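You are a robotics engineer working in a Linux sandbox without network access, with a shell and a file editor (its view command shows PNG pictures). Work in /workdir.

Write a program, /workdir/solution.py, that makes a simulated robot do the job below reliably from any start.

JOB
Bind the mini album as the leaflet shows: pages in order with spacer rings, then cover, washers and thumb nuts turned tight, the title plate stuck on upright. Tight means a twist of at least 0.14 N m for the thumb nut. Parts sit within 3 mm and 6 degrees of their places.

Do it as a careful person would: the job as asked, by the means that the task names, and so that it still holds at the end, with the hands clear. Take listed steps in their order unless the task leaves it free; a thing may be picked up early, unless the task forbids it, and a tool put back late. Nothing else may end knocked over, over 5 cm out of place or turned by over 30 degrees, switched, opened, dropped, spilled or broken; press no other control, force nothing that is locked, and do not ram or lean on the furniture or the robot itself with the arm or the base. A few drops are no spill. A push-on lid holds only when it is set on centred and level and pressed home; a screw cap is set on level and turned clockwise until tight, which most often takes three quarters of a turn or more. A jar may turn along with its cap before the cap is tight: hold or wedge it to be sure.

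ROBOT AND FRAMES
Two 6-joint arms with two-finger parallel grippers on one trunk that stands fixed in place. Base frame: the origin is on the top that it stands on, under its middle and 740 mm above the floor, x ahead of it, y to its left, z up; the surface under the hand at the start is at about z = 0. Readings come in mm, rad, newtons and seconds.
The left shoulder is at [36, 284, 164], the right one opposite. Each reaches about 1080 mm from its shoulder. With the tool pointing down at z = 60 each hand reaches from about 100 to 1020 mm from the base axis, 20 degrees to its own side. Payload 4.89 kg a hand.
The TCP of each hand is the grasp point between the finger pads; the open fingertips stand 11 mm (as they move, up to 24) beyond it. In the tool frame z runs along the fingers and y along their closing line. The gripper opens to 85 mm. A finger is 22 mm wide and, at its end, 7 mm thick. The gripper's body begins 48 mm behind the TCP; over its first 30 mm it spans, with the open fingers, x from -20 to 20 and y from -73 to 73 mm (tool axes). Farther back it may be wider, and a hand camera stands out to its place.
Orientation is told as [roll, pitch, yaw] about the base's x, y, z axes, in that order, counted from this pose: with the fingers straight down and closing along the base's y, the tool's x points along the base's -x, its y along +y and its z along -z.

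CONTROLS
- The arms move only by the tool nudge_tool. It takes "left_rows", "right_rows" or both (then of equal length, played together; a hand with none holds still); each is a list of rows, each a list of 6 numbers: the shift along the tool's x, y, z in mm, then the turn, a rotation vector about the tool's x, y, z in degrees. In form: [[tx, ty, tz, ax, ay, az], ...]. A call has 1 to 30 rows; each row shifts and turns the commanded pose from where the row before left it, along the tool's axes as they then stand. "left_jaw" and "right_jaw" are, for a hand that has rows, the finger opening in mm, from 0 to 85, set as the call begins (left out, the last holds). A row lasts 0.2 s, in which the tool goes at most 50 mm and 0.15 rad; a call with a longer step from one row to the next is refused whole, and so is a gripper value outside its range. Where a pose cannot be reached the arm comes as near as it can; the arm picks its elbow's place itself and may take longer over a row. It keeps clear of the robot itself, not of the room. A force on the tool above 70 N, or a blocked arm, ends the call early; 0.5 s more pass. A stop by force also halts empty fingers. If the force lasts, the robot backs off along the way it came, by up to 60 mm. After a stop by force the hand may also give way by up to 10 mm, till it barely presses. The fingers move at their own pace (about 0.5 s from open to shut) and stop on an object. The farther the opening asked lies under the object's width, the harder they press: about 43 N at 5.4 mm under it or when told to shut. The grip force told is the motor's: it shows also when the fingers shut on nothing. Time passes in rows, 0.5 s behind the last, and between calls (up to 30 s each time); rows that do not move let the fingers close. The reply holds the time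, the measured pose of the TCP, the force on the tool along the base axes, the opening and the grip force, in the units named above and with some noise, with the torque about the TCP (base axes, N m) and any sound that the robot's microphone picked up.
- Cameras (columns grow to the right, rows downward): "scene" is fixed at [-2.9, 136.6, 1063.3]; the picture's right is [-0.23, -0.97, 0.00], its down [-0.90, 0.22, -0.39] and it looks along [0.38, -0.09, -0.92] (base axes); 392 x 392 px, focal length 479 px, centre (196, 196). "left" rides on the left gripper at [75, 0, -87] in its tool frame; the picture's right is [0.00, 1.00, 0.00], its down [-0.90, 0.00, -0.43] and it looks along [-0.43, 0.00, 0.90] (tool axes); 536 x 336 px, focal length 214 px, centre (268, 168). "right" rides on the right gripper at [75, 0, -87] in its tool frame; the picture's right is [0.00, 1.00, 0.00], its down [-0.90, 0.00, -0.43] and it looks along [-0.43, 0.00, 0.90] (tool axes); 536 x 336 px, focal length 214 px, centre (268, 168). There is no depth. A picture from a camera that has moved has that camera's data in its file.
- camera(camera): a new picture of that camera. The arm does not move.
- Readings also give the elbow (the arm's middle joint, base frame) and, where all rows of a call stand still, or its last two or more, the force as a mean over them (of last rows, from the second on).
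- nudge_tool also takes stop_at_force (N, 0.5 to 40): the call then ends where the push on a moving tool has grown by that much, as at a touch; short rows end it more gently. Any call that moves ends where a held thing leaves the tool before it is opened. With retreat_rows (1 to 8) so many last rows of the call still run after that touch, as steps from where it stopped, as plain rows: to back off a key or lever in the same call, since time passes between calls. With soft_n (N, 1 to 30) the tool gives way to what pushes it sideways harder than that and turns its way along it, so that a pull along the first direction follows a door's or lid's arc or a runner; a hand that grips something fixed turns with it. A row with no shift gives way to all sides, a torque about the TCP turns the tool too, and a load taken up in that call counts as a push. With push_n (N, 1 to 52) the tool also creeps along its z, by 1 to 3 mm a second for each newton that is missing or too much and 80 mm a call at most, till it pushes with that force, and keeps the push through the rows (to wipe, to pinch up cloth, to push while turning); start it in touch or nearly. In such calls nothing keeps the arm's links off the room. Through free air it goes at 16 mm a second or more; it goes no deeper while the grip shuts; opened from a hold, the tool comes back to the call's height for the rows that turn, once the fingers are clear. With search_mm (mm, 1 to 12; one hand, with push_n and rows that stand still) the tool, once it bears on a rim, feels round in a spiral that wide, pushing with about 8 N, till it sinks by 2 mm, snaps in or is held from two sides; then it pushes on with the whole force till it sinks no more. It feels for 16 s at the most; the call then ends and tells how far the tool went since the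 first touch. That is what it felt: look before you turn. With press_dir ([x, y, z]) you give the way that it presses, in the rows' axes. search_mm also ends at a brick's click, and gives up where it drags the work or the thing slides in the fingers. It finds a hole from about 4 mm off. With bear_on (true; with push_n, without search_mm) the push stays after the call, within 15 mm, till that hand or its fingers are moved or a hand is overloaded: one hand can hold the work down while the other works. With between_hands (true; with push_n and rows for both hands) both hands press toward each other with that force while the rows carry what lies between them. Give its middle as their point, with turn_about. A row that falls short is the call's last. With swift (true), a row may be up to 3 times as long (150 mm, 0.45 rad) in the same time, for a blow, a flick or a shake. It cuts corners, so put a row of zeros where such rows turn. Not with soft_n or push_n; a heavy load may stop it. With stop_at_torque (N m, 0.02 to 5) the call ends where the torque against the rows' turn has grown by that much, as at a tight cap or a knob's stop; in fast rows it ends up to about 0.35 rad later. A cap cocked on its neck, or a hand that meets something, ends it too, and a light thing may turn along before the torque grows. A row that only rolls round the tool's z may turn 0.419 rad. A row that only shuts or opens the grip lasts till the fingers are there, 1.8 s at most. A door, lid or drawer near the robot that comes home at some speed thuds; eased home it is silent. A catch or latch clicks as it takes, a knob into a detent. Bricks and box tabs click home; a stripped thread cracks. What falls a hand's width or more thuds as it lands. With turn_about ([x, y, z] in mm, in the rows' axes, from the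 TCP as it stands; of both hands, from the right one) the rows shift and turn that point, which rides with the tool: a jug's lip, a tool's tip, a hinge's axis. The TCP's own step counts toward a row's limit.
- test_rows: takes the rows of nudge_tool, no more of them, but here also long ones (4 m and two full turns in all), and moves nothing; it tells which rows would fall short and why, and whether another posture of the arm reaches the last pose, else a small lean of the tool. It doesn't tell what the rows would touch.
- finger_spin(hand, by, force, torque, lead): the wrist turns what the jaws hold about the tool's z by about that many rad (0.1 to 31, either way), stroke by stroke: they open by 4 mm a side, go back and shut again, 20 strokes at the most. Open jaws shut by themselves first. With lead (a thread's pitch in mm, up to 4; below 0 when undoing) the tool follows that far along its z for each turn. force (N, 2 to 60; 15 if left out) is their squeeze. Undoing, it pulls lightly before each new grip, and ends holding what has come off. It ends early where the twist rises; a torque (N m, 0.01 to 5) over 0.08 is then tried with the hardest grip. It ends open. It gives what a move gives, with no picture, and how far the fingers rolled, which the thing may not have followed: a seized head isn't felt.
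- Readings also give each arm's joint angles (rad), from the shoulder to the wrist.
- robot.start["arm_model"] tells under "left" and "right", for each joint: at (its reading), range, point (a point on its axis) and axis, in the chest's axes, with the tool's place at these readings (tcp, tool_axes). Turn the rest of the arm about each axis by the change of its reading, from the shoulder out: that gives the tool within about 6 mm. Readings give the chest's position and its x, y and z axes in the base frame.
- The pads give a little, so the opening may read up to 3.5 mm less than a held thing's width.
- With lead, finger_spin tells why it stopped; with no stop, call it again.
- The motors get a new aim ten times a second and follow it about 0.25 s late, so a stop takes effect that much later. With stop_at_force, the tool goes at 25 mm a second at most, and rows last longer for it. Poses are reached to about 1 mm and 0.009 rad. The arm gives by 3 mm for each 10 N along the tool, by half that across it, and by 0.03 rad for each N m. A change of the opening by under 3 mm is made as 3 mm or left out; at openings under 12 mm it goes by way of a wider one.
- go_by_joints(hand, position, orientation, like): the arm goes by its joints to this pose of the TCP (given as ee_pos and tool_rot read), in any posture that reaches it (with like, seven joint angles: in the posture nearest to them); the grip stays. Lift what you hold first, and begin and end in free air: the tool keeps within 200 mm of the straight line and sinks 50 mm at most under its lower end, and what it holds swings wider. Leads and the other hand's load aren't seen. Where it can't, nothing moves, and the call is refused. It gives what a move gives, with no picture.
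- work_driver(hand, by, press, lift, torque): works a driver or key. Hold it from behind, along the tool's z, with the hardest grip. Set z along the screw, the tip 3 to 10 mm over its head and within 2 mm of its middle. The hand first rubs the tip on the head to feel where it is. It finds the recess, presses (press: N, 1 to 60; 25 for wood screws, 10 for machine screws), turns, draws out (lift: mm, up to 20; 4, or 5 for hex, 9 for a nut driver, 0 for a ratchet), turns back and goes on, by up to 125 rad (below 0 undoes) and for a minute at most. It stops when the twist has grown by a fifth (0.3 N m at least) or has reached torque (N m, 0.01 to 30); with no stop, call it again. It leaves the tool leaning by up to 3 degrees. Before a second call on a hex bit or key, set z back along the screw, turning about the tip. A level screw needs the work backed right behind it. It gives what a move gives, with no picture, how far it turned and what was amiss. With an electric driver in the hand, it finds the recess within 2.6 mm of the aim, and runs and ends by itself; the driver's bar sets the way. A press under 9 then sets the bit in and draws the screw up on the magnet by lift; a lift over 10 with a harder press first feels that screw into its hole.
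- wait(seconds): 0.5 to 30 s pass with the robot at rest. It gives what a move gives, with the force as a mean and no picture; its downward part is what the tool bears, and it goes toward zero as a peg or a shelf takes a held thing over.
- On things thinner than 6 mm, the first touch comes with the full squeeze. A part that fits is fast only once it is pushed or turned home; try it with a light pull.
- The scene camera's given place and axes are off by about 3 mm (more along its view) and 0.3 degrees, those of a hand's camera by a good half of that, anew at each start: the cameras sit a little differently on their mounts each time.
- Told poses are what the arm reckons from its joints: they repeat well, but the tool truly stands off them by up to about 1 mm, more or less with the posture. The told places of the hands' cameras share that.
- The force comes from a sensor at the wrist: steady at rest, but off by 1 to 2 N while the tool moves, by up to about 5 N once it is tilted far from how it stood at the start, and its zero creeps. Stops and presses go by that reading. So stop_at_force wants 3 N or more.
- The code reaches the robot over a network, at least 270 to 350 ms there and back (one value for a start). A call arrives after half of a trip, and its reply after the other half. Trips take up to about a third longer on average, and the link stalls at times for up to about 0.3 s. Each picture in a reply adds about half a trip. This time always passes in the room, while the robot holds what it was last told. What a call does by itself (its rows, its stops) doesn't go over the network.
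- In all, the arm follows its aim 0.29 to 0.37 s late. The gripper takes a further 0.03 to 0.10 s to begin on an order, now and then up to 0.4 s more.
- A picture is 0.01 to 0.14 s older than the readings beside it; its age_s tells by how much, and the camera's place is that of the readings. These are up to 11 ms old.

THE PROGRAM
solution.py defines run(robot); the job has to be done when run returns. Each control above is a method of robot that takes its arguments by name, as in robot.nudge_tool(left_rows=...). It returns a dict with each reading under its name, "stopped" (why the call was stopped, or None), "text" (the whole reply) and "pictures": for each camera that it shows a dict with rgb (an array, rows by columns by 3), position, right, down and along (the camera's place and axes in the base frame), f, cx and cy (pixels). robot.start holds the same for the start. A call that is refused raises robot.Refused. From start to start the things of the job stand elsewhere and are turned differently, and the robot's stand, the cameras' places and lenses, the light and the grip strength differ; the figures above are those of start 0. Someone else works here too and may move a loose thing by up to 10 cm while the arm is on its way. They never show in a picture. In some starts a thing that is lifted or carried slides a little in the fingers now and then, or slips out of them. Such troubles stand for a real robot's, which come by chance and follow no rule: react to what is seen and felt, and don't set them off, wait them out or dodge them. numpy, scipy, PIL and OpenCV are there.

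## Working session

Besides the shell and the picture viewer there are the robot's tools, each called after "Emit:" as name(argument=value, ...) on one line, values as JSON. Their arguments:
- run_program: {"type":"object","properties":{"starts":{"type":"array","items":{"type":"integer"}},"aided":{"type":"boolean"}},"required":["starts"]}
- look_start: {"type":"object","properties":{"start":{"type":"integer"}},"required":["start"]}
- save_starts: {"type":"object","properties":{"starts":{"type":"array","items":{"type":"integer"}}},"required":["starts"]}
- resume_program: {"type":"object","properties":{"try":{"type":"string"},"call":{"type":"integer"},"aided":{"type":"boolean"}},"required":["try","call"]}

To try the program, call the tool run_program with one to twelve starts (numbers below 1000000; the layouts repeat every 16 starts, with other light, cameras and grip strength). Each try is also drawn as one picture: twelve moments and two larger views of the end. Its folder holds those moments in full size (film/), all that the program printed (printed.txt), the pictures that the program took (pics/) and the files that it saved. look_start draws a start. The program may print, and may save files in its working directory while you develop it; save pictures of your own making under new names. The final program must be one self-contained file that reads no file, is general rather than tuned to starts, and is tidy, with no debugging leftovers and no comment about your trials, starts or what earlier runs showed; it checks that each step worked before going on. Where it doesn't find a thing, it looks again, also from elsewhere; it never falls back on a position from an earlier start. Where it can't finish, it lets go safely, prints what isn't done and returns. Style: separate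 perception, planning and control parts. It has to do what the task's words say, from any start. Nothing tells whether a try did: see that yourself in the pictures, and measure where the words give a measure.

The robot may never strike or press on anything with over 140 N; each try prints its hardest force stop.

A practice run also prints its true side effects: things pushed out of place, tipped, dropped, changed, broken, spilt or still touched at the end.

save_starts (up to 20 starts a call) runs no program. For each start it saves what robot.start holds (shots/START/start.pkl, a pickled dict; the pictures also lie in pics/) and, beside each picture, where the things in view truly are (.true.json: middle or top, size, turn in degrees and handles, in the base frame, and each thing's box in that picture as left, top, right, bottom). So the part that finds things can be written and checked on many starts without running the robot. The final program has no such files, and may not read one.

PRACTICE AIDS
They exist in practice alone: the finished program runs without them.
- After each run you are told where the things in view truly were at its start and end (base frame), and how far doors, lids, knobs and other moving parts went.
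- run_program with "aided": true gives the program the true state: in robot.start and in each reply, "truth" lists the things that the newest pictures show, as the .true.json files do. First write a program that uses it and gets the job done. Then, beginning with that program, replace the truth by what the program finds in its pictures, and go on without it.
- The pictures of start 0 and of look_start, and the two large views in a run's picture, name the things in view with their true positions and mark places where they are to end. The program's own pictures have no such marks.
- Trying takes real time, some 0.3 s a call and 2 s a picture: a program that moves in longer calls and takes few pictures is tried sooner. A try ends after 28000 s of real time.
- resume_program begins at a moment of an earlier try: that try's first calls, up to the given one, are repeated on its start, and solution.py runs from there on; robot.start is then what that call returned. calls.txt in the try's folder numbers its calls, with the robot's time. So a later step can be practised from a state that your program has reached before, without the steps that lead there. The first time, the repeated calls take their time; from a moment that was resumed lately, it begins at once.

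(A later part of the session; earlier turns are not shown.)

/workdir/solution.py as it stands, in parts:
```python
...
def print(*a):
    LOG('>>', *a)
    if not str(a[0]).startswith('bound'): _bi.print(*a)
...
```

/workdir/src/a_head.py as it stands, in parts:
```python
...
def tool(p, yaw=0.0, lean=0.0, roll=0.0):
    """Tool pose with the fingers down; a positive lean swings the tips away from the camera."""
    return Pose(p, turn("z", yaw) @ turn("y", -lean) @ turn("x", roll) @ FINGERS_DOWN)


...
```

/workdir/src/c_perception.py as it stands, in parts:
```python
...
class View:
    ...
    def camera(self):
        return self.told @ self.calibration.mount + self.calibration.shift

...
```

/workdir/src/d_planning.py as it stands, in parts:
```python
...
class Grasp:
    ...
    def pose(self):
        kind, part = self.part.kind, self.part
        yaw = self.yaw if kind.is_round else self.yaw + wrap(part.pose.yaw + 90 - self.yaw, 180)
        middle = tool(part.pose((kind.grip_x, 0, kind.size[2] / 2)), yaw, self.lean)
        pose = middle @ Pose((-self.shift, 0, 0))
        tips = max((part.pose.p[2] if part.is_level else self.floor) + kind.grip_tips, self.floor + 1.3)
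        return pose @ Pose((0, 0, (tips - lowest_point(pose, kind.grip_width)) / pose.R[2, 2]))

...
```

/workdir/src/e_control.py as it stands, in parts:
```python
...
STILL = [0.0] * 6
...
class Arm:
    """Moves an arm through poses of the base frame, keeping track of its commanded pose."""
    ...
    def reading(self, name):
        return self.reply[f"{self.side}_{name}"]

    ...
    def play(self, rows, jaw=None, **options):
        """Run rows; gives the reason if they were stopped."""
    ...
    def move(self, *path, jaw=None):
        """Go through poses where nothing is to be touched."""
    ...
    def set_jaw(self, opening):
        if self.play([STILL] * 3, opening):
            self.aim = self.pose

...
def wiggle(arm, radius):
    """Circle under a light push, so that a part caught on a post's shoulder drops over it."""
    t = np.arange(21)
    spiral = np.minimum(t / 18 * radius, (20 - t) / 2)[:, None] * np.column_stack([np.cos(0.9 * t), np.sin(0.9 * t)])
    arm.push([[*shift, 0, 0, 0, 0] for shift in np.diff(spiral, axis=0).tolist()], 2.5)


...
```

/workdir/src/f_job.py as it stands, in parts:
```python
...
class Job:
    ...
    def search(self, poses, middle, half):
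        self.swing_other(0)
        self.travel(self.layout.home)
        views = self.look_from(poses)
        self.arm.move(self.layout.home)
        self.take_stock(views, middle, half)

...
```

```bash
cd /workdir && for s in 1 3 4 5 6 7 8 9; do echo -n "$s: "; grep "took" runs/019_start$s/log.txt | sed -E 's/.*took ([a-z]+) ([a-z]*).* w ([0-9.]+) g ([0-9.]+).*/\1:\4/' | tr '\n' ' '; echo; done; grep -E "spin|twist" runs/019_start9/log.txt | sed -E "s/aim\[[^]]*\] //; s/ +/ /g; s/[(),]//g" | cut -c1-420; grep -E "twist" runs/019_start8/log.txt | sed -E "s/aim\[[^]]*\] //; s/ +/ /g; s/[(),]//g" | cut -c1-420; grep -E " (15[2-7][0-9])\.[0-9] nudge" runs/019_start8/full.txt | sed -n '1,8p' | cut -c1-150
```

```text
1: orange:43.1 spacer:43.7 spacer:43.3 green:43.0 spacer:44.1 spacer:44.3 yellow:42.9 spacer:43.9 spacer:44.1 purple:43.0 spacer:43.9 spacer:43.5 cover:16.8 cover:17.0 cover:21.0 washer:42.7 washer:42.9 thumb:43.9 thumb:44.0 title:1.4 
3: orange:44.6 spacer:44.9 spacer:44.5 green:44.0 spacer:44.6 spacer:44.2 spacer:44.7 yellow:44.2 spacer:44.6 spacer:44.9 purple:44.3 spacer:45.4 spacer:44.5 cover:17.8 washer:44.6 washer:44.3 thumb:45.0 thumb:34.8 title:0.9 
4: orange:39.8 spacer:40.5 spacer:40.7 green:40.0 spacer:40.8 spacer:40.8 yellow:39.9 spacer:40.6 spacer:40.6 purple:40.4 spacer:41.1 spacer:40.9 spacer:40.5 cover:18.2 washer:40.5 washer:40.4 thumb:40.9 
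5: orange:26.1 spacer:32.9 spacer:32.4 green:25.3 spacer:32.8 spacer:33.0 yellow:26.1 spacer:32.9 spacer:32.8 purple:25.8 spacer:33.1 spacer:32.9 spacer:33.3 cover:18.0 washer:29.3 washer:26.1 thumb:32.9 thumb:29.0 title:0.6 
6: orange:29.3 orange:29.2 orange:29.8 spacer:30.2 spacer:29.7 green:29.6 spacer:30.1 spacer:29.8 yellow:28.9 spacer:30.1 spacer:29.7 purple:29.8 spacer:29.4 spacer:29.6 
7: orange:35.3 orange:35.0 spacer:39.5 spacer:39.5 green:35.5 spacer:40.3 spacer:39.9 yellow:35.2 spacer:40.1 spacer:39.4 spacer:39.5 purple:35.8 spacer:40.1 spacer:39.8 cover:18.0 washer:39.3 washer:38.7 thumb:39.3 thumb:39.7 title:0.9 
8: orange:20.5 spacer:20.8 spacer:21.0 green:20.7 spacer:20.8 spacer:20.9 yellow:20.3 spacer:20.5 spacer:21.0 purple:20.6 spacer:20.7 spacer:20.6 spacer:20.9 cover:4.8 cover:4.2 cover:5.4 washer:20.9 washer:19.9 thumb:21.0 thumb:16.5 
9: orange:20.6 spacer:20.9 spacer:20.8 green:20.3 spacer:20.4 spacer:21.4 yellow:20.2 spacer:20.8 spacer:20.2 purple:20.4 purple:20.2 spacer:20.8 spacer:20.5 spacer:20.6 spacer:20.8 cover:4.7 washer:20.0 washer:20.8 thumb:20.7 
[1151.1] spin l p[340.3 76.9 89.2] yaw -179.7 F[1.1 0.1 -0.9] Tz 0.03 w 31.3 g 0.0 ['fingers rolled: 18.85' 'strokes: 7']
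[1151.1] spin l p[340.2 76.5 86.6] yaw -179.5 F[0.8 -0.1 -0.5] Tz 0.03 w 31.3 g 0.1 ['fingers rolled: 15.708' 'strokes: 6']
[1151.1] spin l p[341.2 76. 86.4] yaw -10.8 F[1.0 0.9 -0.5] Tz 0.02 w 31.3 g 0.1 ['fingers rolled: 3.159' 'strokes: 4' 'stopped: the twist at the wrist rose to the torque asked for']
[1361.8] twist 0.12 [45 0.01 45 0.04 44 0.06 43 0.07 42 0.06 41 0.07 38 0.06 35 0.07 32 0.07 29 0.09 26 0.1 23 0.09 20 0.09 17 0.09 14 0.12 11 0.11 8 0.11 5 0.12 2 0.17 -1 0.13 -4 0.14 -7 0.11 -10 0.15 -13 0.16 -16 0.16 -19 0.17 -22 0.15 -25 0.16 -28 0.12 -31 0.11 -34 0.09 -37 0.07 -40 0.05 -43 0.1 -46 0.13 -49 0.17 -50 0.03]
[1416.0] twist 0.14 [45 0.03 45 0.03 44 0.11 43 0.14 42 0.13 41 0.13 38 0.18 35 0.15 32 0.13 29 0.16 26 0.12 23 0.1 20 0.09 17 0.05 14 0.11 11 0.14 8 0.16 5 0.18 2 0.14 -1 0.14 -4 0.14 -7 0.12 -10 0.11 -13 0.1 -16 0.1 -19 0.11 -22 0.16 -25 0.17 -28 0.17 -31 0.18 -34 0.15 -37 0.12 -40 0.12 -43 0.12 -46 0.08 -49 0.06 -49 0.04]
[1470.2] twist 0.15 [45 0.03 45 0.03 44 0.08 43 0.07 42 0.04 41 0.04 38 0.11 35 0.15 32 0.18 29 0.16 26 0.18 23 0.14 20 0.13 17 0.12 14 0.1 11 0.08 8 0.08 5 0.12 2 0.15 -1 0.19 -4 0.18 -7 0.17 -10 0.13 -13 0.15 -16 0.12 -19 0.09 -22 0.08 -25 0.13 -28 0.13 -31 0.21 -32 0.16 -35 0.17 -38 0.16 -41 0.14 -44 0.12 -47 0.13 -48 0.02]
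[1524.7] twist 0.15 [45 0.03 45 0.03 44 0.13 43 0.14 42 0.12 41 0.12 38 0.1 35 0.08 32 0.07 29 0.11 26 0.15 23 0.18 20 0.16 17 0.17 14 0.15 11 0.13 8 0.1 5 0.09 2 0.07 -1 0.12 -4 0.16 -7 0.18 -10 0.17 -13 0.17 -16 0.14 -19 0.13 -22 0.13 -25 0.11 -28 0.08 -31 0.09 -34 0.15 -37 0.18 -40 0.22 -41 0.18 -44 0.17 -47 0.16 -47 0.04]
[1353.1] spin l p[338.6 127.3 86.8] yaw -30.4 F[0.2 -0.6 -0.4] Tz -0.02 w 30.9 g 0.1 ['fingers rolled: 3.944' 'strokes: 4' 'stopped: the twist at the wrist rose to the torque asked for']
[1569.6] twist 0.15 [45 -0.02 45 -0.02 44 0.06 43 0.08 43 0.09 41 0.09 38 0.09 35 0.05 32 0.03 29 0.05 26 0.06 23 0.11 21 0.11 18 0.1 14 0.13 12 0.1 8 0.07 5 0.07 2 0.04 -1 0.04 -4 0.05 -6 0.09 -10 0.13 -12 0.12 -15 0.11 -18 0.12 -21 0.12 -24 0.08 -28 0.07 -31 0.04 -34 0.05 -37 0.07 -39 0.1 -42 0.13 -45 0.13 -48 0.12 -49 -0.02]
[1627.4] twist 0.13 [45 -0.03 45 -0.01 45 0.1 44 0.1 42 0.13 41 0.12 39 0.11 35 0.13 32 0.09 30 0.08 26 0.07 23 0.05 20 0.01 17 0.05 14 0.09 11 0.12 9 0.13 6 0.11 2 0.08 -1 0.1 -3 0.06 -7 0.07 -10 0.05 -13 0.02 -16 0.07 -19 0.11 -21 0.13 -24 0.12 -27 0.12 -31 0.1 -33 0.1 -36 0.06 -40 0.05 -43 0.03 -46 0.06 -49 0.08 -49 -0.05]
[1685.1] twist 0.12 [45 -0.02 45 0.0 44 0.06 43 0.08 43 0.08 41 0.08 39 0.11 36 0.12 33 0.12 30 0.12 26 0.1 24 0.09 21 0.08 17 0.07 14 0.04 11 0.01 8 0.05 6 0.08 3 0.1 -1 0.11 -4 0.11 -7 0.09 -10 0.09 -13 0.08 -16 0.06 -19 0.02 -22 0.04 -24 0.09 -28 0.12 -30 0.13 -33 0.12 -36 0.1 -39 0.09 -43 0.09 -46 0.06 -49 0.05 -49 -0.02]
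[1741.1] twist 0.2 [45 -0.04 45 -0.04 44 0.06 43 0.06 42 0.05 41 0.05 38 0.02 35 0.08 32 0.13 30 0.14 28 0.17 28 0.13 24 0.12 22 0.1 19 0.1 15 0.08 12 0.06 9 0.05 6 0.02 3 0.01 0 0.05 -3 0.1 -5 0.11 -8 0.15 -10 0.11 -12 0.09 -16 0.1 -19 0.07 -22 0.06 -25 0.03 -28 0.02 -31 0.07 -34 0.12 -36 0.16 -37 0.16 -38 -0.02]
823 1520.8 nudge_ l 2 {} [339.5, 127.4, 89.2] [0.0, -0.004, 0.757] [0.6, -0.4, -0.6] 20.8 20.6 []
824 1522.3 nudge_ l 2 {} [339.6, 127.4, 89.2] [0.0, -0.004, 0.742] [0.2, -0.8, -0.6] 20.8 21.1 []
825 1523.8 nudge_ l 2 {} [339.7, 127.4, 89.2] [0.0, -0.003, 0.723] [0.4, -0.9, -0.5] 20.8 20.4 []
826 1525.2 nudge_ l 2 {} [339.8, 127.3, 89.1] [-0.002, -0.005, 0.67] [0.8, -1.2, -0.8] 20.8 20.6 []
827 1526.7 nudge_ l 2 {} [339.8, 127.3, 89.1] [-0.002, -0.005, 0.618] [0.0, -1.2, -0.5] 20.8 20.8 []
828 1528.1 nudge_ l 2 {} [339.9, 127.2, 88.9] [-0.002, -0.005, 0.566] [0.2, -1.1, -0.9] 20.8 21.1 []
829 1529.7 nudge_ l 2 {} [339.9, 127.2, 88.9] [-0.002, -0.005, 0.51] [-0.1, -0.9, -0.3] 20.4 20.6 []
830 1531.2 nudge_ l 2 {} [339.9, 127.1, 88.9] [-0.002, -0.005, 0.457] [0.9, -1.3, -0.6] 20.4 21.0 []
```

```bash
cd /workdir && grep -n "finger" runs/019_start9/full.txt | cut -c1-120; grep -n "finger" runs/019_start3/full.txt | cut -c1-120 | head -3; grep -A3 "finger" runs/019_start9/full.txt | tail -3 | cut -c1-150
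cat src/a_head.py src/b_kit.py src/c_perception.py src/d_planning.py src/e_control.py > solution.py; cat >> solution.py <<'E'

np.set_printoptions(suppress=True, precision=1)
def run(robot):
    a=Arm(robot,'left'); c=a.pose.p.copy()
    def tr():
        o=robot.camera(camera='left'); return [(t['centre'][2],t['yaw']) for t in o['truth'] if 'nut' in t['name'] and t['centre'][2]>50]+[t['yaw'] for t in o['truth'] if 'front' in t['name']]
    def home(yaw=0,z=89.0): a.aim=a.pose; a.move(tool((c[0],c[1],z),yaw),jaw=31)
    def spin_(**k):
        a.reply=robot.finger_spin(hand='left',**k); print(k,[l[:50] for l in a.reply['text'].split('\n') if l.startswith(('fing','stro','stopped','heard'))], end=' '); home(); print(tr())
    home(); print('start',tr())
    spin_(by=3,force=15,torque=0.2,lead=0.8)
    spin_(by=3,force=60,torque=0.2,lead=0.8)
    spin_(by=3,force=60,torque=0.3,lead=0.8)
    spin_(by=3,force=60,torque=0.3,lead=0.8)
    for step in (6,24):
        home(60); a.set_jaw(0); g=a.reading('grip_force')
        a.play([[0,0,0,0,0,step]]*int(120/step)); t=a.reading('torque')[2]; a.set_jaw(31); home(); print('fast',step,g,t,tr())
    home(-45); a.set_jaw(0); a.play([STILL]*3); T=[a.reading('torque')[2]]
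    for i in range(10):
        a.play([[0,0,0,0,0,-3]]*3+[STILL]); T.append((a.reading('torque')[2],tr()[0][1]))
    print(T); a.set_jaw(31)
E
```

```text
451:694 1214.9 finger l 0 {'by': 31, 'force': 15, 'torque': 0.2, 'lead': 0.8} [340.3, 76.9, 89.2] [0.008, -0.009, -3.136
452:695 1275.4 finger l 0 {'by': 31, 'force': 15, 'torque': 0.2, 'lead': 0.8} [340.2, 76.5, 86.6] [-0.003, -0.017, -3.13
453:696 1308.4 finger l 0 {'by': 31, 'force': 15, 'torque': 0.2, 'lead': 0.8} [341.2, 76.0, 86.4] [-0.005, 0.017, -0.189
387:585 1006.1 finger l 0 {'by': 31, 'force': 15, 'torque': 0.2, 'lead': 0.8} [340.3, 77.4, 92.4] [0.017, 0.002, 3.122] 
388:586 1074.3 finger l 0 {'by': 31, 'force': 15, 'torque': 0.2, 'lead': 0.8} [339.9, 77.4, 93.4] [-0.002, -0.005, 3.121
389:587 1097.5 finger l 0 {'by': 31, 'force': 15, 'torque': 0.2, 'lead': 0.8} [340.4, 76.4, 93.1] [-0.007, 0.004, -2.044
697 1311.2 nudge_ l 9 {'left_jaw': 31.0} [341.6, 75.9, 88.9] [0.0, 0.0, 0.78] [1.0, 0.5, -1.1] 31.3 0.1 []
698 1313.0 nudge_ l 3 {'left_jaw': 0.0} [341.6, 75.9, 88.9] [-0.002, 0.0, 0.78] [0.2, 0.7, -1.0] 20.5 21.1 []
699 1314.4 nudge_ l 2 {} [341.5, 76.0, 88.9] [-0.002, 0.0, 0.765] [0.5, 0.6, -0.8] 20.5 21.2 []
```

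Emit:
resume_program(try="019_start9", call=696, aided=true)

```text
start 9: the program ran to its end; ended at 1444 s after 50 calls; force stops 0; side effects: none; picture: runs/020_start9/film.png
truly, at the start (base frame, mm): album page middle [320.0, -220.0, 21.0], turned -90.0 degrees; spacer ring middle [338.0, -106.0, 12.0], turned -132.0 degrees; album page middle [215.0, 290.0, 21.0], turned -90.0 degrees; spacer ring middle [202.0, 202.0, 12.0], turned -124.0 degrees; album page middle [420.0, 290.0, 21.0], turned -90.0 degrees; spacer ring middle [273.0, -102.0, 12.0], turned -175.0 degrees; spacer ring middle [121.0, -37.0, 4.0], turned 74.0 degrees; album page middle [215.0, -220.0, 21.0], turned -90.0 degrees; spacer ring middle [523.0, 329.0, 4.0], turned -119.0 degrees; spacer ring middle [294.0, 237.0, 12.0], turned 35.0 degrees; album front cover middle [421.0, -220.0, 18.0], turned -90.0 degrees; title plate middle [320.0, 290.0, 19.0], turned -90.0 degrees; flower washer middle [410.0, 160.0, 18.0], turned -90.0 degrees; flower washer middle [410.0, -90.0, 18.0], turned -90.0 degrees; thumb nut middle [420.0, 95.0, 14.0], turned -90.0 degrees; thumb nut middle [500.0, -223.0, 6.0], turned -163.0 degrees
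truly, at the end (base frame, mm): album page middle [320.0, 35.0, 17.0], turned -90.0 degrees; album page middle [320.0, 34.0, 28.0], turned -90.0 degrees; album page middle [320.0, 34.0, 39.0], turned -90.0 degrees; album page middle [320.0, 34.0, 50.0], turned -90.0 degrees; album front cover middle [321.0, 34.0, 57.0], turned -90.0 degrees; title plate middle [320.0, 290.0, 19.0], turned -90.0 degrees; flower washer middle [341.0, -7.0, 60.0], turned -92.0 degrees; flower washer middle [340.0, 76.0, 60.0], turned -86.0 degrees; thumb nut middle [340.0, 77.0, 68.0], turned -140.0 degrees; thumb nut middle [500.0, -223.0, 6.0], turned -163.0 degrees; album back cover middle [321.0, 34.0, 40.0], turned -90.0 degrees; album project board middle [305.0, 35.0, 8.0], turned -90.0 degrees; album leaflet middle [566.0, 35.0, 133.0], turned -90.0 degrees
start [(68.0, -102.0), -90.0]
{'by': 3, 'force': 15, 'torque': 0.2, 'lead': 0.8} ['fingers rolled: 3.002', 'strokes: 2'] [(68.0, -169.0), -91.0]
{'by': 3, 'force': 60, 'torque': 0.2, 'lead': 0.8} ['fingers rolled: 3.002', 'strokes: 3'] [(68.0, -171.0), -91.0]
{'by': 3, 'force': 60, 'torque': 0.3, 'lead': 0.8} ['fingers rolled: 3.002', 'strokes: 2'] [(68.0, -172.0), -91.0]
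{'by': 3, 'force': 60, 'torque': 0.3, 'lead': 0.8} ['fingers rolled: 3.002', 'strokes: 2'] [(68.0, -174.0), -91.0]
fast 6 20.2 0.19 [(68.0, -175.0), -91.0]
fast 24 21.3 0.22 [(68.0, -176.0), -91.0]
[0.01, (-0.04, -174.0), (0.01, -174.0), (-0.11, -173.0), (-0.05, -172.0), (-0.02, -172.0), (-0.06, -171.0), (-0.09, -167.0), (-0.09, -158.0), (-0.11, -149.0), (-0.06, -140.0)]
```

```bash
cd /workdir && cat src/a_head.py src/b_kit.py src/c_perception.py src/d_planning.py src/e_control.py > solution.py; cat >> solution.py <<'E'

np.set_printoptions(suppress=True, precision=1)
def run(robot):
    a=Arm(robot,'left'); c=a.pose.p.copy()
    def tr():
        o=robot.camera(camera='left'); return [int(t['yaw']) for t in o['truth'] if 'nut' in t['name'] and t['centre'][2]>50][0]
    def home(yaw=0,z=89.0): a.aim=a.pose; a.move(tool((c[0],c[1],z),yaw),jaw=31)
    def tq():
        T=[]
        for i in range(2):
            a.play([STILL]*5); T.append(a.reading('torque')[2])
        return T
    def run_(steps):
        L=[]
        for d in steps:
            n=math.ceil(abs(d)/3); a.play([[0,0,0,0,0,d/n]]*n); L.append(f"{a.pose.yaw:.0f}:{tr()}:{tq()}")
        print(' '.join(L).replace(', ','/'))
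    home(0); print('start',tr(),tq()); a.set_jaw(0); print(tq(),a.reading('grip_force'))
    run_([-15]*4)
    run_([10]*20)
    print(a.reply['text'][-300:])
    a.set_jaw(31); print(tq())
E
```

```text
(no output)
```

Emit:
resume_program(try="019_start3", call=587, aided=true)

```text
start 3: the program crashed; ended at 1102 s after 2 calls; force stops 0; side effects: none; picture: runs/021_start3/film.png
truly, at the start (base frame, mm): album page middle [320.0, -220.0, 21.0], turned -90.0 degrees; spacer ring middle [93.0, -49.0, 4.0], turned -85.0 degrees; spacer ring middle [267.0, -189.0, 12.0], turned -94.0 degrees; album page middle [215.0, 290.0, 21.0], turned -90.0 degrees; spacer ring middle [112.0, 153.0, 4.0], turned -44.0 degrees; spacer ring middle [288.0, -107.0, 12.0], turned 1.0 degrees; album page middle [420.0, 290.0, 21.0], turned -90.0 degrees; spacer ring middle [167.0, -4.0, 12.0], turned 115.0 degrees; spacer ring middle [88.0, 112.0, 4.0], turned -123.0 degrees; album page middle [215.0, -220.0, 21.0], turned -90.0 degrees; spacer ring middle [224.0, -9.0, 12.0], turned -177.0 degrees; spacer ring middle [308.0, 206.0, 12.0], turned -14.0 degrees; album front cover middle [421.0, -220.0, 18.0], turned -90.0 degrees; title plate middle [320.0, 290.0, 19.0], turned -90.0 degrees; flower washer middle [410.0, 160.0, 18.0], turned -90.0 degrees; flower washer middle [410.0, -90.0, 18.0], turned -90.0 degrees
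truly, at the end (base frame, mm): album page middle [320.0, 35.0, 17.0], turned -89.0 degrees; album page middle [320.0, 35.0, 28.0], turned -89.0 degrees; album page middle [320.0, 35.0, 39.0], turned -90.0 degrees; album page middle [320.0, 35.0, 50.0], turned -90.0 degrees; album front cover middle [321.0, 35.0, 57.0], turned -90.0 degrees; title plate middle [320.0, 290.0, 19.0], turned -90.0 degrees; flower washer middle [340.0, -7.0, 60.0], turned -89.0 degrees; flower washer middle [340.0, 77.0, 60.0], turned -90.0 degrees; thumb nut middle [340.0, 77.0, 68.0], turned -89.0 degrees; thumb nut middle [148.0, -112.0, 14.0], turned 99.0 degrees; album back cover middle [320.0, 35.0, 40.0], turned -90.0 degrees; album project board middle [305.0, 35.0, 8.0], turned -90.0 degrees; album leaflet middle [566.0, 35.0, 133.0], turned -90.0 degrees
Traceback (most recent call last):
  File "solution.py", line 1118, in run
    home(0); print('start',tr(),tq()); a.set_jaw(0); print(tq(),a.reading('grip_force'))
                           ~~^^
  File "solution.py", line 1106, in tr
    o=robot.camera(camera='left'); return [int(t['yaw']) for t in o['truth'] if 'nut' in t['name'] and t['centre'][2]>50][0]
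                                          ~~~~~~~~~~~~~~~~~~~~~~~~~~~~~~~~~~~~~~~~~~~~~~~~~~~~~~~~~~~~~~~~~~~~~~~~~~~~~~~^^^
IndexError: list index out of range
```

```bash
cd /workdir && sed -i "s/and t\['centre'\]\[2\]>50\]\[0\]/and t['centre'][2]>50] or ''/" solution.py && tail -18 solution.py | head -4
```

```text
    def tr():
        o=robot.camera(camera='left'); return [int(t['yaw']) for t in o['truth'] if 'nut' in t['name'] and t['centre'][2]>50] or ''
    def home(yaw=0,z=89.0): a.aim=a.pose; a.move(tool((c[0],c[1],z),yaw),jaw=31)
    def tq():
```

Emit:
resume_program(try="019_start3", call=587, aided=true)

```text
start 3: the program ran to its end; ended at 1261 s after 106 calls; force stops 0; side effects: none; picture: runs/022_start3/film.png
truly, at the start (base frame, mm): album page middle [320.0, -220.0, 21.0], turned -90.0 degrees; spacer ring middle [93.0, -49.0, 4.0], turned -85.0 degrees; spacer ring middle [267.0, -189.0, 12.0], turned -94.0 degrees; album page middle [215.0, 290.0, 21.0], turned -90.0 degrees; spacer ring middle [112.0, 153.0, 4.0], turned -44.0 degrees; spacer ring middle [288.0, -107.0, 12.0], turned 1.0 degrees; album page middle [420.0, 290.0, 21.0], turned -90.0 degrees; spacer ring middle [167.0, -4.0, 12.0], turned 115.0 degrees; spacer ring middle [88.0, 112.0, 4.0], turned -123.0 degrees; album page middle [215.0, -220.0, 21.0], turned -90.0 degrees; spacer ring middle [224.0, -9.0, 12.0], turned -177.0 degrees; spacer ring middle [308.0, 206.0, 12.0], turned -14.0 degrees; album front cover middle [421.0, -220.0, 18.0], turned -90.0 degrees; title plate middle [320.0, 290.0, 19.0], turned -90.0 degrees; flower washer middle [410.0, 160.0, 18.0], turned -90.0 degrees; flower washer middle [410.0, -90.0, 18.0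], turned -90.0 degrees
truly, at the end (base frame, mm): album page middle [320.0, 35.0, 17.0], turned -91.0 degrees; spacer ring middle [340.0, 77.0, 41.0], turned -95.0 degrees; album page middle [320.0, 35.0, 28.0], turned -91.0 degrees; album page middle [320.0, 35.0, 39.0], turned -91.0 degrees; album page middle [320.0, 36.0, 50.0], turned -91.0 degrees; spacer ring middle [341.0, 77.0, 30.0], turned -15.0 degrees; album front cover middle [320.0, 36.0, 57.0], turned -91.0 degrees; title plate middle [320.0, 290.0, 19.0], turned -90.0 degrees; flower washer middle [339.0, -7.0, 60.0], turned -91.0 degrees; flower washer middle [341.0, 77.0, 60.0], turned -91.0 degrees; thumb nut middle [340.0, 77.0, 68.0], turned -129.0 degrees; thumb nut middle [148.0, -112.0, 14.0], turned 99.0 degrees; album back cover middle [320.0, 35.0, 40.0], turned -91.0 degrees; album project board middle [305.0, 35.0, 8.0], turned -90.0 degrees; album leaflet middle [566.0, 35.0, 133.0], turned -90.0 degrees
start [-89] [-0.01, -0.01]
[-0.01, 0.0] 44.8
15:[-76]:[-0.03/-0.03] 29:[-61]:[-0.05/-0.04] 45:[-46]:[-0.04/-0.03] 59:[-31]:[-0.03/-0.04]
50:[-41]:[0.03/0.02] 40:[-51]:[0.04/0.03] 30:[-60]:[0.04/0.03] 20:[-70]:[0.07/0.07] 10:[-79]:[0.04/0.04] 0:[-88]:[0.05/0.04] -10:[-98]:[0.07/0.08] -20:[-107]:[0.09/0.1] -30:[-115]:[0.1/0.08] -40:[-122]:[0.12/0.08] -50:[-123]:[0.08/0.06] -60:[-123]:[0.02/0.04] -69:[-124]:[0.15/0.1] -80:[-125]:[0.08/0.09] -90:[-126]:[0.0/-0.01] -100:[-126]:[0.08/0.09] -110:[-127]:[0.07/0.09] -120:[-127]:[0.02/-0.03] -130:[-128]:[0.09/0.12] -140:[-129]:[0.09/0.09]
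er_width: 70.7
right_grip_force: 0.1
right_joint angles: [-0.002, 0.075, 0.0, 0.789, 0.86, 1.569, 0.0]
right_elbow: [92.0, -412.9, 588.0]
left joints allow a turn about the tool's z of: [1.047, -4.887]
chest position: [-0.0, 0.1, 164.0]
chest axes: [[1.0, 0.0, 0.0], [0.0, 1.0, 0.0], [0.0, 0.0, 1.0]]
[-0.01, -0.01]
```

```bash
cd /workdir && cat src/a_head.py src/b_kit.py src/c_perception.py src/d_planning.py src/e_control.py > solution.py; cat >> solution.py <<'E'

np.set_printoptions(suppress=True, precision=1)
def run(robot):
    a=Arm(robot,'left'); c=a.pose.p.copy()
    def tr():
        o=robot.camera(camera='left'); return ([int(t['yaw']) for t in o['truth'] if 'nut' in t['name'] and t['centre'][2]>50] or [''])[0]
    def home(yaw=0,z=89.0): a.aim=a.pose; a.move(tool((c[0],c[1],z),yaw),jaw=31)
    def tq():
        a.play([STILL]*4); return a.reading('torque')[2]
    home(0); print('start',tr(),tq()); a.set_jaw(0); print(tq(),a.reading('grip_force'))
    a.play([[0,0,0,0,0,-3]]*25); print('loosened',a.pose.yaw,tr())
    for T in (0.04,0.06,0.08,0.1,0.12,0.14,0.16,0.18,0.2,0.22,0.24,0.26):
        a.play([[0,0,0,0,0,-0.3]]); t0=tq(); y0=a.pose.yaw
        s=a.play([[0,0,0,0,0,1.5]]*30,stop_at_torque=T)
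        print(f"T {T} t0 {t0} turned {y0-a.pose.yaw:.0f} stop {bool(s)} after {a.reading('torque')[2]} nut {tr()}")
        if a.pose.yaw<-60: a.set_jaw(31); home(60); a.set_jaw(0)
    print(s)
    a.set_jaw(31); print(tq())
E
```

```text
(no output)
```

Emit:
resume_program(try="019_start3", call=587, aided=true)

```text
start 3: the program ran to its end; ended at 1182 s after 57 calls; force stops 0; side effects: none; picture: runs/023_start3/film.png
truly, at the start (base frame, mm): album page middle [320.0, -220.0, 21.0], turned -90.0 degrees; spacer ring middle [93.0, -49.0, 4.0], turned -85.0 degrees; spacer ring middle [267.0, -189.0, 12.0], turned -94.0 degrees; album page middle [215.0, 290.0, 21.0], turned -90.0 degrees; spacer ring middle [112.0, 153.0, 4.0], turned -44.0 degrees; spacer ring middle [288.0, -107.0, 12.0], turned 1.0 degrees; album page middle [420.0, 290.0, 21.0], turned -90.0 degrees; spacer ring middle [167.0, -4.0, 12.0], turned 115.0 degrees; spacer ring middle [88.0, 112.0, 4.0], turned -123.0 degrees; album page middle [215.0, -220.0, 21.0], turned -90.0 degrees; spacer ring middle [224.0, -9.0, 12.0], turned -177.0 degrees; spacer ring middle [308.0, 206.0, 12.0], turned -14.0 degrees; album front cover middle [421.0, -220.0, 18.0], turned -90.0 degrees; title plate middle [320.0, 290.0, 19.0], turned -90.0 degrees; flower washer middle [410.0, 160.0, 18.0], turned -90.0 degrees; flower washer middle [410.0, -90.0, 18.0], turned -90.0 degrees
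truly, at the end (base frame, mm): album page middle [320.0, 35.0, 17.0], turned -90.0 degrees; album page middle [320.0, 35.0, 28.0], turned -90.0 degrees; album page middle [320.0, 35.0, 39.0], turned -90.0 degrees; album page middle [320.0, 35.0, 50.0], turned -91.0 degrees; album front cover middle [321.0, 35.0, 57.0], turned -91.0 degrees; title plate middle [320.0, 290.0, 19.0], turned -90.0 degrees; flower washer middle [340.0, -8.0, 60.0], turned -90.0 degrees; flower washer middle [340.0, 77.0, 60.0], turned -91.0 degrees; thumb nut middle [340.0, 76.0, 68.0], turned -68.0 degrees; thumb nut middle [148.0, -112.0, 14.0], turned 99.0 degrees; album back cover middle [321.0, 34.0, 40.0], turned -90.0 degrees; album project board middle [305.0, 35.0, 8.0], turned -90.0 degrees; album leaflet middle [566.0, 35.0, 133.0], turned -90.0 degrees
start -89 0.0
-0.02 45.0
loosened 74.71392566833019 -16
T 0.04 t0 -0.03 turned 0 stop True after -0.06 nut -16
T 0.06 t0 -0.01 turned 1 stop True after -0.06 nut -17
T 0.08 t0 -0.03 turned 1 stop True after -0.11 nut -18
T 0.1 t0 -0.04 turned 2 stop True after -0.07 nut -19
T 0.12 t0 -0.04 turned 4 stop True after -0.04 nut -23
T 0.14 t0 -0.02 turned 14 stop True after -0.11 nut -37
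T 0.16 t0 -0.05 turned 2 stop True after -0.06 nut -39
T 0.18 t0 -0.04 turned 10 stop True after -0.14 nut -48
T 0.2 t0 -0.04 turned 4 stop True after 0.0 nut -51
T 0.22 t0 -0.03 turned 12 stop True after -0.1 nut -62
T 0.24 t0 -0.04 turned 4 stop True after -0.06 nut -65
T 0.26 t0 -0.04 turned 4 stop True after -0.07 nut -68
stopped in row 4 (left hand): the torque grew by the amount asked; the commanded pose is now the measured one
-0.02
```

Emit:
resume_program(try="019_start9", call=696, aided=true)

```text
start 9: the program ran to its end; ended at 1456 s after 63 calls; force stops 0; side effects: none; picture: runs/024_start9/film.png
truly, at the start (base frame, mm): album page middle [320.0, -220.0, 21.0], turned -90.0 degrees; spacer ring middle [338.0, -106.0, 12.0], turned -132.0 degrees; album page middle [215.0, 290.0, 21.0], turned -90.0 degrees; spacer ring middle [202.0, 202.0, 12.0], turned -124.0 degrees; album page middle [420.0, 290.0, 21.0], turned -90.0 degrees; spacer ring middle [273.0, -102.0, 12.0], turned -175.0 degrees; spacer ring middle [121.0, -37.0, 4.0], turned 74.0 degrees; album page middle [215.0, -220.0, 21.0], turned -90.0 degrees; spacer ring middle [523.0, 329.0, 4.0], turned -119.0 degrees; spacer ring middle [294.0, 237.0, 12.0], turned 35.0 degrees; album front cover middle [421.0, -220.0, 18.0], turned -90.0 degrees; title plate middle [320.0, 290.0, 19.0], turned -90.0 degrees; flower washer middle [410.0, 160.0, 18.0], turned -90.0 degrees; flower washer middle [410.0, -90.0, 18.0], turned -90.0 degrees; thumb nut middle [420.0, 95.0, 14.0], turned -90.0 degrees; thumb nut middle [500.0, -223.0, 6.0], turned -163.0 degrees
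truly, at the end (base frame, mm): album page middle [320.0, 35.0, 17.0], turned -91.0 degrees; album page middle [320.0, 34.0, 28.0], turned -91.0 degrees; album page middle [320.0, 34.0, 39.0], turned -91.0 degrees; album page middle [320.0, 35.0, 50.0], turned -91.0 degrees; album front cover middle [320.0, 34.0, 57.0], turned -91.0 degrees; title plate middle [320.0, 290.0, 19.0], turned -90.0 degrees; flower washer middle [339.0, -8.0, 60.0], turned -93.0 degrees; flower washer middle [340.0, 76.0, 60.0], turned -87.0 degrees; thumb nut middle [340.0, 76.0, 68.0], turned -173.0 degrees; thumb nut middle [500.0, -223.0, 6.0], turned -163.0 degrees; album back cover middle [320.0, 35.0, 40.0], turned -91.0 degrees; album project board middle [305.0, 35.0, 8.0], turned -90.0 degrees; album leaflet middle [566.0, 35.0, 133.0], turned -90.0 degrees
start -102 0.01
0.02 21.3
loosened 74.88501086742686 -27
T 0.04 t0 0.02 turned 45 stop False after -0.02 nut -72
T 0.06 t0 0.0 turned 18 stop True after -0.01 nut -90
T 0.08 t0 0.01 turned 26 stop True after -0.02 nut -115
T 0.1 t0 0.0 turned 4 stop True after -0.01 nut -119
T 0.12 t0 0.02 turned 32 stop True after -0.07 nut -138
T 0.14 t0 -0.01 turned 2 stop True after -0.07 nut -139
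T 0.16 t0 0.01 turned 12 stop True after -0.06 nut -149
T 0.18 t0 0.0 turned 6 stop True after -0.02 nut -151
T 0.2 t0 0.01 turned 10 stop True after -0.01 nut -160
T 0.22 t0 0.03 turned 45 stop False after 0.17 nut -168
T 0.24 t0 0.01 turned 45 stop False after 0.1 nut -171
T 0.26 t0 0.08 turned 45 stop False after 0.15 nut -173
None
0.03
```

```bash
cd /workdir && cat > dev/mis.sh <<'E'
#!/bin/bash
# mis.sh run pattern before [nth] : log lines before a mishap
grep -v -E "shift [0-9]+ \[| \['hardest press|seated #|stock" /workdir/runs/$1/log.txt | grep -m ${4:-1} -B $3 -- "$2" | tail -$(($3+1)) | sed -E "s/aim\[[^]]*\] //; s/ +/ /g; s/'//g; s/; the commanded pose.*//; s/ Tz [-0-9.]+//; s/ yaw [-0-9.]+ F/ F/" | cut -c1-${5:-150}
E
chmod +x dev/mis.sh; dev/mis.sh 019_start1 "cover at 55 mm: its" 17 | sed -n '1,9p'; echo; dev/mis.sh 019_start3 "nothing was felt" 6; echo; dev/mis.sh 019_start4 "47 mm: its holes" 16| sed -n '1,9p'; echo; dev/mis.sh 019_start7 "it stuck" 16; echo; dev/mis.sh 019_start7 "36 mm: its holes" 16 | sed -n '1,8p'
```

```text
[ 671.3] again #91 cover [ 470.32 -170.48 17.73] yaw 0.0 tilt 0 {frame: 1.0, outline: 0.96} seen 1.0 moved [ 0.33 -0.16 0. ] [(over, [471.0, -170.0, 1
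[ 673.5] again #92 cover [ 470.23 -170.45 17.86] yaw -0.0 tilt 0 {frame: 0.99, outline: 0.98} seen 2.0 moved [-0.09 0.04 0.13] [(over, [471.0, -170.0,
[ 679.5] took cover shift 0 l p[ 469.9 -170.6 33.2] F[0.3, -0.1, 0.4] w 56.8 g 16.8 want [ 470.23 -170.45 32.91]
[ 682.5] inhand #93 cover [ 0.12 -0.29 -0. ] 0.05 {frame: 0.99, outline: 1.0} 0.93 [370.43 85.4 107.14] [(over, [371.0, 86.0, 107.0], -90.0, 1)]
[ 687.5] touch to 85.5 l p[371.8 84.8 88. ] F[-0.2, 0.1, 1.4] w 56.8 g 16.9
[ 691.6] touch to 85.5 l p[372.8 84.9 88.6] F[0.4, 0.2, 1.1] w 56.8 g 16.3
[ 695.8] touch to 85.5 l p[371.6 85.8 88.7] F[0.2, 0.2, 0.8] w 56.8 g 17.0
[ 700.0] touch to 85.5 l p[371. 85.9 88.6] F[0.3, 0.5, 0.9] w 56.8 g 16.9
[ 704.9] touch to 85.5 l p[369.8 84.8 87.7] F[0.1, -0.4, 0.2] w 56.8 g 17.2

[ 376.3] took spacer ring shift 1.5 l p[309.6 205.6 33.4] F[-0.1, -0.7, 0.9] w 16.1 g 44.6 want [310.14 205.81 34.03]
[ 378.4] inhand #66 spacer ring [-1.31 0.04 0. ] 0.00 {rim: 0.82, hole: 1.0} 0.66 [341.21 75.48 99.24] [(ring, [340.0, 76.0, 101.0], -14.0, 1)]
[ 387.0] touch to 86.3 l p[340.4 75.7 88.3] F[-0.4, -0.4, 1.3] w 16.1 g 44.7
[ 391.9] push 2.5 l p[340.6 75.5 88.2] F[0.5, 1.0, 3.8] w 16.1 g 44.0
[ 393.5] touch to 86.3 l p[340.7 75.5 88.3] F[0.4, 0.2, 1.6] w 16.1 g 45.1
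[ 398.4] push 2.5 l p[341. 75.7 84.6] F[0.8, 1.5, 1.0] w 16.1 g 44.6
[ 404.8] >> spacer ring on the left post at 26 mm: nothing was felt at its seat

[ 593.1] again #82 spacer ring [224.3 143.68 12. ] yaw -0.0 tilt 0 {hole: 1.0, rim: 1.0} seen 2.0 moved [-0. 0.04 -0.01] [(ring, [224.0, 144.0, 12.0],
[ 599.5] took spacer ring shift 1.5 l p[226.6 143.5 34.4] F[0.8, 0.0, 0.9] w 15.5 g 41.1 want [225.8 143.68 34.5 ]
[ 602.0] inhand #83 spacer ring [ 0.78 -0.02 0. ] -0.00 {hole: 1.0, rim: 0.81} 0.64 [390.52 26.62 99.24] [(ring, [390.0, 27.0, 99.0], 92.0, 0)]
[ 607.1] touch to 95.5 l p[393.4 26.3 96.7] F[-0.1, -1.1, 0.1] w 15.5 g 41.5
[ 611.6] touch to 95.5 l p[394.3 26.2 97.9] F[0.3, 0.3, 0.8] w 15.5 g 40.9
[ 616.2] touch to 95.5 l p[393.4 27.2 97.2] F[0.2, -0.8, 1.4] w 15.5 g 40.5
[ 620.8] touch to 95.5 l p[392.6 27.7 97.1] F[0.2, -0.9, 0.6] w 15.5 g 41.4
[ 625.5] touch to 95.5 l p[391.8 26.2 97.3] F[1.1, 0.5, 0.8] w 15.5 g 40.6
[ 629.8] touch to 95.5 l p[392.3 25.2 98. ] F[0.9, -0.9, 1.2] w 15.5 g 41.1

[ 79.5] again #18 orange page [ 371.4 -269.8 22.44] yaw 0.0 tilt 0 {hole: 0.88, outline: 0.98, photo: 0.98} seen 1.0 moved [0.03 0.19 1.02] [(page, [3
[ 81.6] again #19 orange page [ 371.41 -269.83 22.24] yaw 0.0 tilt 0 {hole: 0.83, outline: 0.91, photo: 0.96} seen 1.8 moved [ 0.01 -0.03 -0.19] [(pag
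[ 88.2] took orange page shift 0 l p[ 365.3 -269.9 46. ] F[-1.2, 0.3, 0.6] w 23.9 g 35.3 want [ 365.41 -269.83 45.64]
[ 91.0] inhand #20 orange page [ 0.19 -0.15 0. ] 0.01 {hole: 1.0, photo: 0.62, outline: 0.46} 0.71 [370.63 -14.67 99.28] [(page, [370.0, -15.0, 98.0],
[ 106.7] touch to 36.4 l p[365.1 -15.6 42. ] F[-0.3, -0.2, 0.7] w 23.9 g 35.5
[ 111.7] push 2.5 l p[365.4 -15.9 42. ] F[0.5, -0.5, 3.0] w 23.9 g 35.4
[ 113.2] touch to 36.4 l p[365.3 -15.9 42. ] F[-0.4, -0.5, 1.2] w 23.9 g 34.7
[ 118.2] push 2.5 l p[365.3 -15.1 42. ] F[-1.2, 0.2, 0.3] w 23.9 g 35.5
[ 119.8] touch to 36.4 l p[365.4 -15.1 42. ] F[-1.0, 0.6, 0.6] w 23.9 g 35.4
[ 124.8] push 2.5 l p[365.4 -15.6 42. ] F[-1.7, -1.9, 2.4] w 23.9 g 35.3
[ 126.3] touch to 36.4 l p[365.4 -15.5 42. ] F[-1.1, -0.6, 0.4] w 23.9 g 35.1
[ 131.3] push 2.5 l p[365.7 -15.2 42.1] F[0.4, -1.3, 3.1] w 23.9 g 34.6
[ 133.0] touch to 36.4 l p[365.7 -15.1 42.1] F[0.4, -0.1, 1.2] w 23.9 g 34.9
[ 138.0] push 2.5 l p[366. -15.6 42.1] F[0.0, -0.5, 0.4] w 23.9 g 35.1
[ 139.5] touch to 36.4 l p[366. -15.6 42.1] F[0.2, -0.4, 0.7] w 23.9 g 35.0
[ 144.5] push 2.5 l p[366. -15.5 42.1] F[-0.9, -0.2, 2.7] w 23.9 g 35.5
[ 144.5] >> orange page at 12 mm: it stuck on the posts

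[ 580.1] again #72 spacer ring [414.52 250.23 11.61] yaw 0.0 tilt 0 {hole: 1.0, rim: 1.0} seen 2.0 moved [-0.06 0.01 0.13] [(ring, [414.0, 250.0, 12.0
[ 586.4] took spacer ring shift 1.5 l p[415.5 250.4 34.3] F[0.0, -0.2, 0.7] w 15.5 g 39.4 want [416.02 250.23 34.11]
[ 589.3] inhand #73 spacer ring [-0.48 -0.02 -0. ] 0.00 {hole: 1.0, rim: 0.75} 0.64 [390.72 -57.86 98.9 ] [(ring, [390.0, -58.0, 99.0], 119.0, 0)]
[ 594.4] touch to 95.5 l p[391.8 -57.7 96.8] F[-0.2, 0.1, 1.4] w 15.5 g 39.4
[ 599.1] touch to 95.5 l p[392.6 -57.5 97.5] F[0.3, 0.3, 0.7] w 15.5 g 40.2
[ 603.8] touch to 95.5 l p[392. -56.6 97.7] F[-0.5, -0.5, 1.1] w 15.5 g 39.9
[ 608.8] touch to 95.5 l p[390.3 -56.2 96.4] F[-0.4, -0.1, 0.5] w 15.5 g 39.7
[ 613.5] touch to 95.5 l p[389.6 -57.7 97.5] F[-0.7, 0.1, 1.5] w 15.5 g 40.0
```

```bash
cd /workdir && cat > dev/stat.py <<'E'
import re,sys,glob,numpy as np
np.set_printoptions(suppress=True,precision=2,linewidth=200)
num=lambda s:np.array([float(x) for x in re.findall(r'-?\d+\.?\d*',s)])
rows=[]
for f in sorted(sum([glob.glob(f'/workdir/runs/{r}*/log.txt') for r in sys.argv[1:]],[])):
    L=open(f).read().split('\n');cur=None
    for l in L:
        if 'again #' in l:
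            m=re.search(r'again #\d+ ([a-z ]+) \[([^\]]*)\]',l);ag=num(m[2]);t=re.search(r"\('.{4}', \[([^\]]*)\]",l);agt=num(t[1]) if t else ag*np.nan
        if ' took ' in l:
            m=re.search(r'took ([a-z ]+) shift (\S+) (.) p\[([^\]]*)\].*yaw (\S+).*want \[([^\]]*)\]',l)
            cur=dict(run=f.split('/')[-2],t=l[1:7],kind=m[1].split()[-1],side=m[3],d=num(m[4])-num(m[6]),yaw=float(m[5]),ag=ag,agt=agt,hops=0,wig=0)
        if cur and 'inhand' in l:
            m=re.search(r'inhand #\d+ [a-z ]+\[([^\]]*)\].*\} \S+ \[([^\]]*)\](.*)',l);cur['dev']=num(m[1]);cur['est']=num(m[2]);t=re.search(r"\[([-\d., ]*)\]",m[3][3:]);cur['tr']=num(t[1]) if t and t[1] else cur['est']*np.nan;rows.append(cur)
        if cur and 'touch to' in l and not cur['wig']:
            z=float(re.search(r'touch to (\S+)',l)[1]); p=num(re.search(r'p\[([^\]]*)\]',l)[1])
            cur.setdefault('touch',[]).append((z,p[2]))
        if cur and ' push 2.5' in l: cur['wig']+=1
        if cur and '>>' in l: cur['end']=l.split('>>')[1][-28:];cur=None
for k in ('ring','page','cover','washer','nut','plate'):
    R=[r for r in rows if r['kind']==k]
    if not R: continue
    lo={'ring':93,'page':94,'cover':83,'washer':89,'nut':94,'plate':99}[k]
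    hops=[sum(z>lo for z,_ in r.get('touch',[])) for r in R]
    print(k,len(R),'hops',np.bincount(hops),'wiggles',np.bincount([r['wig'] for r in R]))
    E=np.array([r['est']-r['tr'] for r in R]);D=np.array([r['d'] for r in R]);A=np.array([r['ag']-r['agt'] for r in R]);V=np.array([r['dev'] for r in R])
    print('   est-true',np.nanmean(E,0),np.nanstd(E,0),'took-want',D.mean(0),D.std(0),'look-true',np.nanmean(A,0),np.nanstd(A,0),'dev',V.mean(0),V.std(0))
    if k=='ring':
        ok=[i for i,r in enumerate(R) if abs(r['yaw'])<5 and np.isfinite(E[i]).all() and np.isfinite(A[i]).all()]
        X=np.c_[D[ok][:,[0,2]],A[ok][:,[0,2]],np.ones(len(ok))];c=np.linalg.lstsq(X,V[ok,0],rcond=None)[0];print('   devx ~ took x,z, look x,z',c,np.std(V[ok,0]-X@c),len(ok))
        for r,h in zip(R,hops):
            if h: print('  ',r['run'][4:],r['t'],r['side'],h,'d',r['d'],'dev',r['dev'][:2],'e',r['est']-r['tr'],[round(p-z-3.5,1) for z,p in r['touch'][:4]])
E
python dev/stat.py 019
```

```text
ring 67 hops [61  0  2  2  0  0  0  0  0  0  0  0  0  2] wiggles [28 32  4  2  0  0  1]
   est-true [ 0.46 -0.17 -0.63] [0.6  0.42 0.66] took-want [ 0.1 -0.  -0.1] [0.38 0.32 0.29] look-true [ 0.17 -0.17 -0.3 ] [0.44 0.37 0.37] dev [-0.32 -0.05 -0.  ] [0.45 0.15 0.  ]
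   devx ~ took x,z, look x,z [ 0.71  0.53  0.28  0.18 -0.29] 0.2981094462600867 54
   start3  735.7 l 2 d [-0.16  0.06 -0.36] dev [-0.56 -0.06] e [ 0.62 -0.11 -0.49] [np.float64(-1.6), np.float64(-2.0), np.float64(-0.7)]
   start4  599.5 l 13 d [ 0.8  -0.18 -0.1 ] dev [ 0.78 -0.02] e [ 0.52 -0.38  0.24] [np.float64(-2.3), np.float64(-1.1), np.float64(-1.8), np.float64(-1.9)]
   start4  729.2 l 3 d [-0.2   0.22  0.62] dev [ 0.14 -0.  ] e [-0.41 -0.46  1.36] [np.float64(-1.3), np.float64(-0.5), np.float64(-0.4), np.float64(0.6)]
   start7  423.2 l 3 d [ 0.18  0.06 -0.03] dev [0.27 0.  ] e [ 0.8   0.39 -0.21] [np.float64(-2.5), np.float64(-1.4), np.float64(-1.9), np.float64(-0.4)]
   start7  586.4 l 13 d [-0.52  0.17  0.19] dev [-0.48 -0.02] e [ 0.72  0.14 -0.1 ] [np.float64(-2.2), np.float64(-1.5), np.float64(-1.3), np.float64(-2.6)]
   start9  340.9 l 2 d [ 0.66 -0.39  0.04] dev [ 0.01 -0.03] e [ 1.23 -0.81 -0.12] [np.float64(-2.2), np.float64(-1.7), np.float64(-0.5)]
page 35 hops [28  0  0  5  2] wiggles [11 18  3  0  0  1  2]
   est-true [ 0.96 -0.    0.15] [0.48 0.35 0.77] took-want [-0.04  0.03  0.08] [0.34 0.39 0.48] look-true [ 1.03 -0.16  0.41] [0.37 0.35 0.61] dev [-0.07 -0.07  0.  ] [0.47 0.22 0.  ]
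cover 11 hops [6 0 0 0 1 2 0 0 0 0 0 0 0 2] wiggles [4 4 2 1]
   est-true [-0.39 -0.71 -0.47] [0.35 0.26 0.65] took-want [ 0.06 -0.07  0.02] [0.45 0.27 0.36] look-true [-0.58 -0.2  -0.36] [0.35 0.26 0.43] dev [-0.34 -0.06  0.  ] [0.36 0.22 0.  ]
washer 14 hops [10  0  1  1  1  1] wiggles [5 7 2]
   est-true [ 0.07 -0.01  0.17] [0.59 0.33 0.53] took-want [ 0.22 -0.16  0.1 ] [0.3  0.21 0.34] look-true [ 0.12 -0.22 -0.09] [0.37 0.26 0.26] dev [ 0.14 -0.05  0.  ] [0.31 0.16 0.  ]
nut 12 hops [10  0  0  0  0  0  0  0  0  0  0  0  0  2] wiggles [12]
   est-true [-0.05 -0.11  0.04] [1.52 0.38 1.22] took-want [0.08 0.02 0.03] [0.21 0.24 0.4 ] look-true [-0.03  0.07 -0.33] [0.87 0.63 0.49] dev [0.24 0.02 0.  ] [0.43 0.16 0.  ]
plate 4 hops [4] wiggles [4]
   est-true [-0.03 -0.03  0.01] [0.27 0.3  0.57] took-want [ 0.5   0.05 -0.53] [0.31 0.26 0.19] look-true [ 0.12 -0.32  0.3 ] [0.24 0.23 0.6 ] dev [-0.18  0.01  0.  ] [0.33 0.02 0.  ]
```

```bash
cd /workdir && grep -E " (607\.1) nudge" runs/019_start4/full.txt | cut -c1-60; grep -E " (687\.5|679\.5) nudge" runs/019_start1/full.txt | cut -c1-60;  grep -E " (594\.4) nudge" runs/019_start7/full.txt | cut -c1-60
cat src/a_head.py src/b_kit.py src/c_perception.py src/d_planning.py src/e_control.py > solution.py; cat >> solution.py <<'E'

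np.set_printoptions(suppress=True, precision=1)
def run(robot):
    a=Arm(robot,'left'); c=a.pose
    def tr():
        o=robot.camera(camera='left'); T=[t for t in o['truth'] if abs(t['centre'][0]-c.p[0])<30 and abs(t['centre'][1]-c.p[1])<10]
        T.sort(key=lambda t:-t['centre'][2]); return [(t['centre'],t['yaw'],t['tilt']) for t in T[:3]]
    def st(tag): print(tag,a.pose.p,a.reading('ft_force'),a.opening,tr())
    st('start')
    for r in (1.5,2.2,2.2):
        wiggle(a,r); st(f'wiggle {r}')
    if a.opening>50:
        a.set_jaw(0); st('hard'); print(a.reading('grip_force'),[l for l in a.reply['text'].split('\n') if 'heard' in l]); a.play([STILL]*10); st('hard'); print([l for l in a.reply['text'].split('\n') if 'heard' in l])
E
```

```text
357 607.1 nudge_ l 10 {'stop_at_force': 3.0} [393.4, 26.3, 9
400 679.5 nudge_ l 3 {'left_jaw': 54.0} [469.9, -170.6, 33.2
404 687.5 nudge_ l 10 {'stop_at_force': 3.0} [371.8, 84.8, 8
331 594.4 nudge_ l 10 {'stop_at_force': 3.0} [391.8, -57.7, 
```

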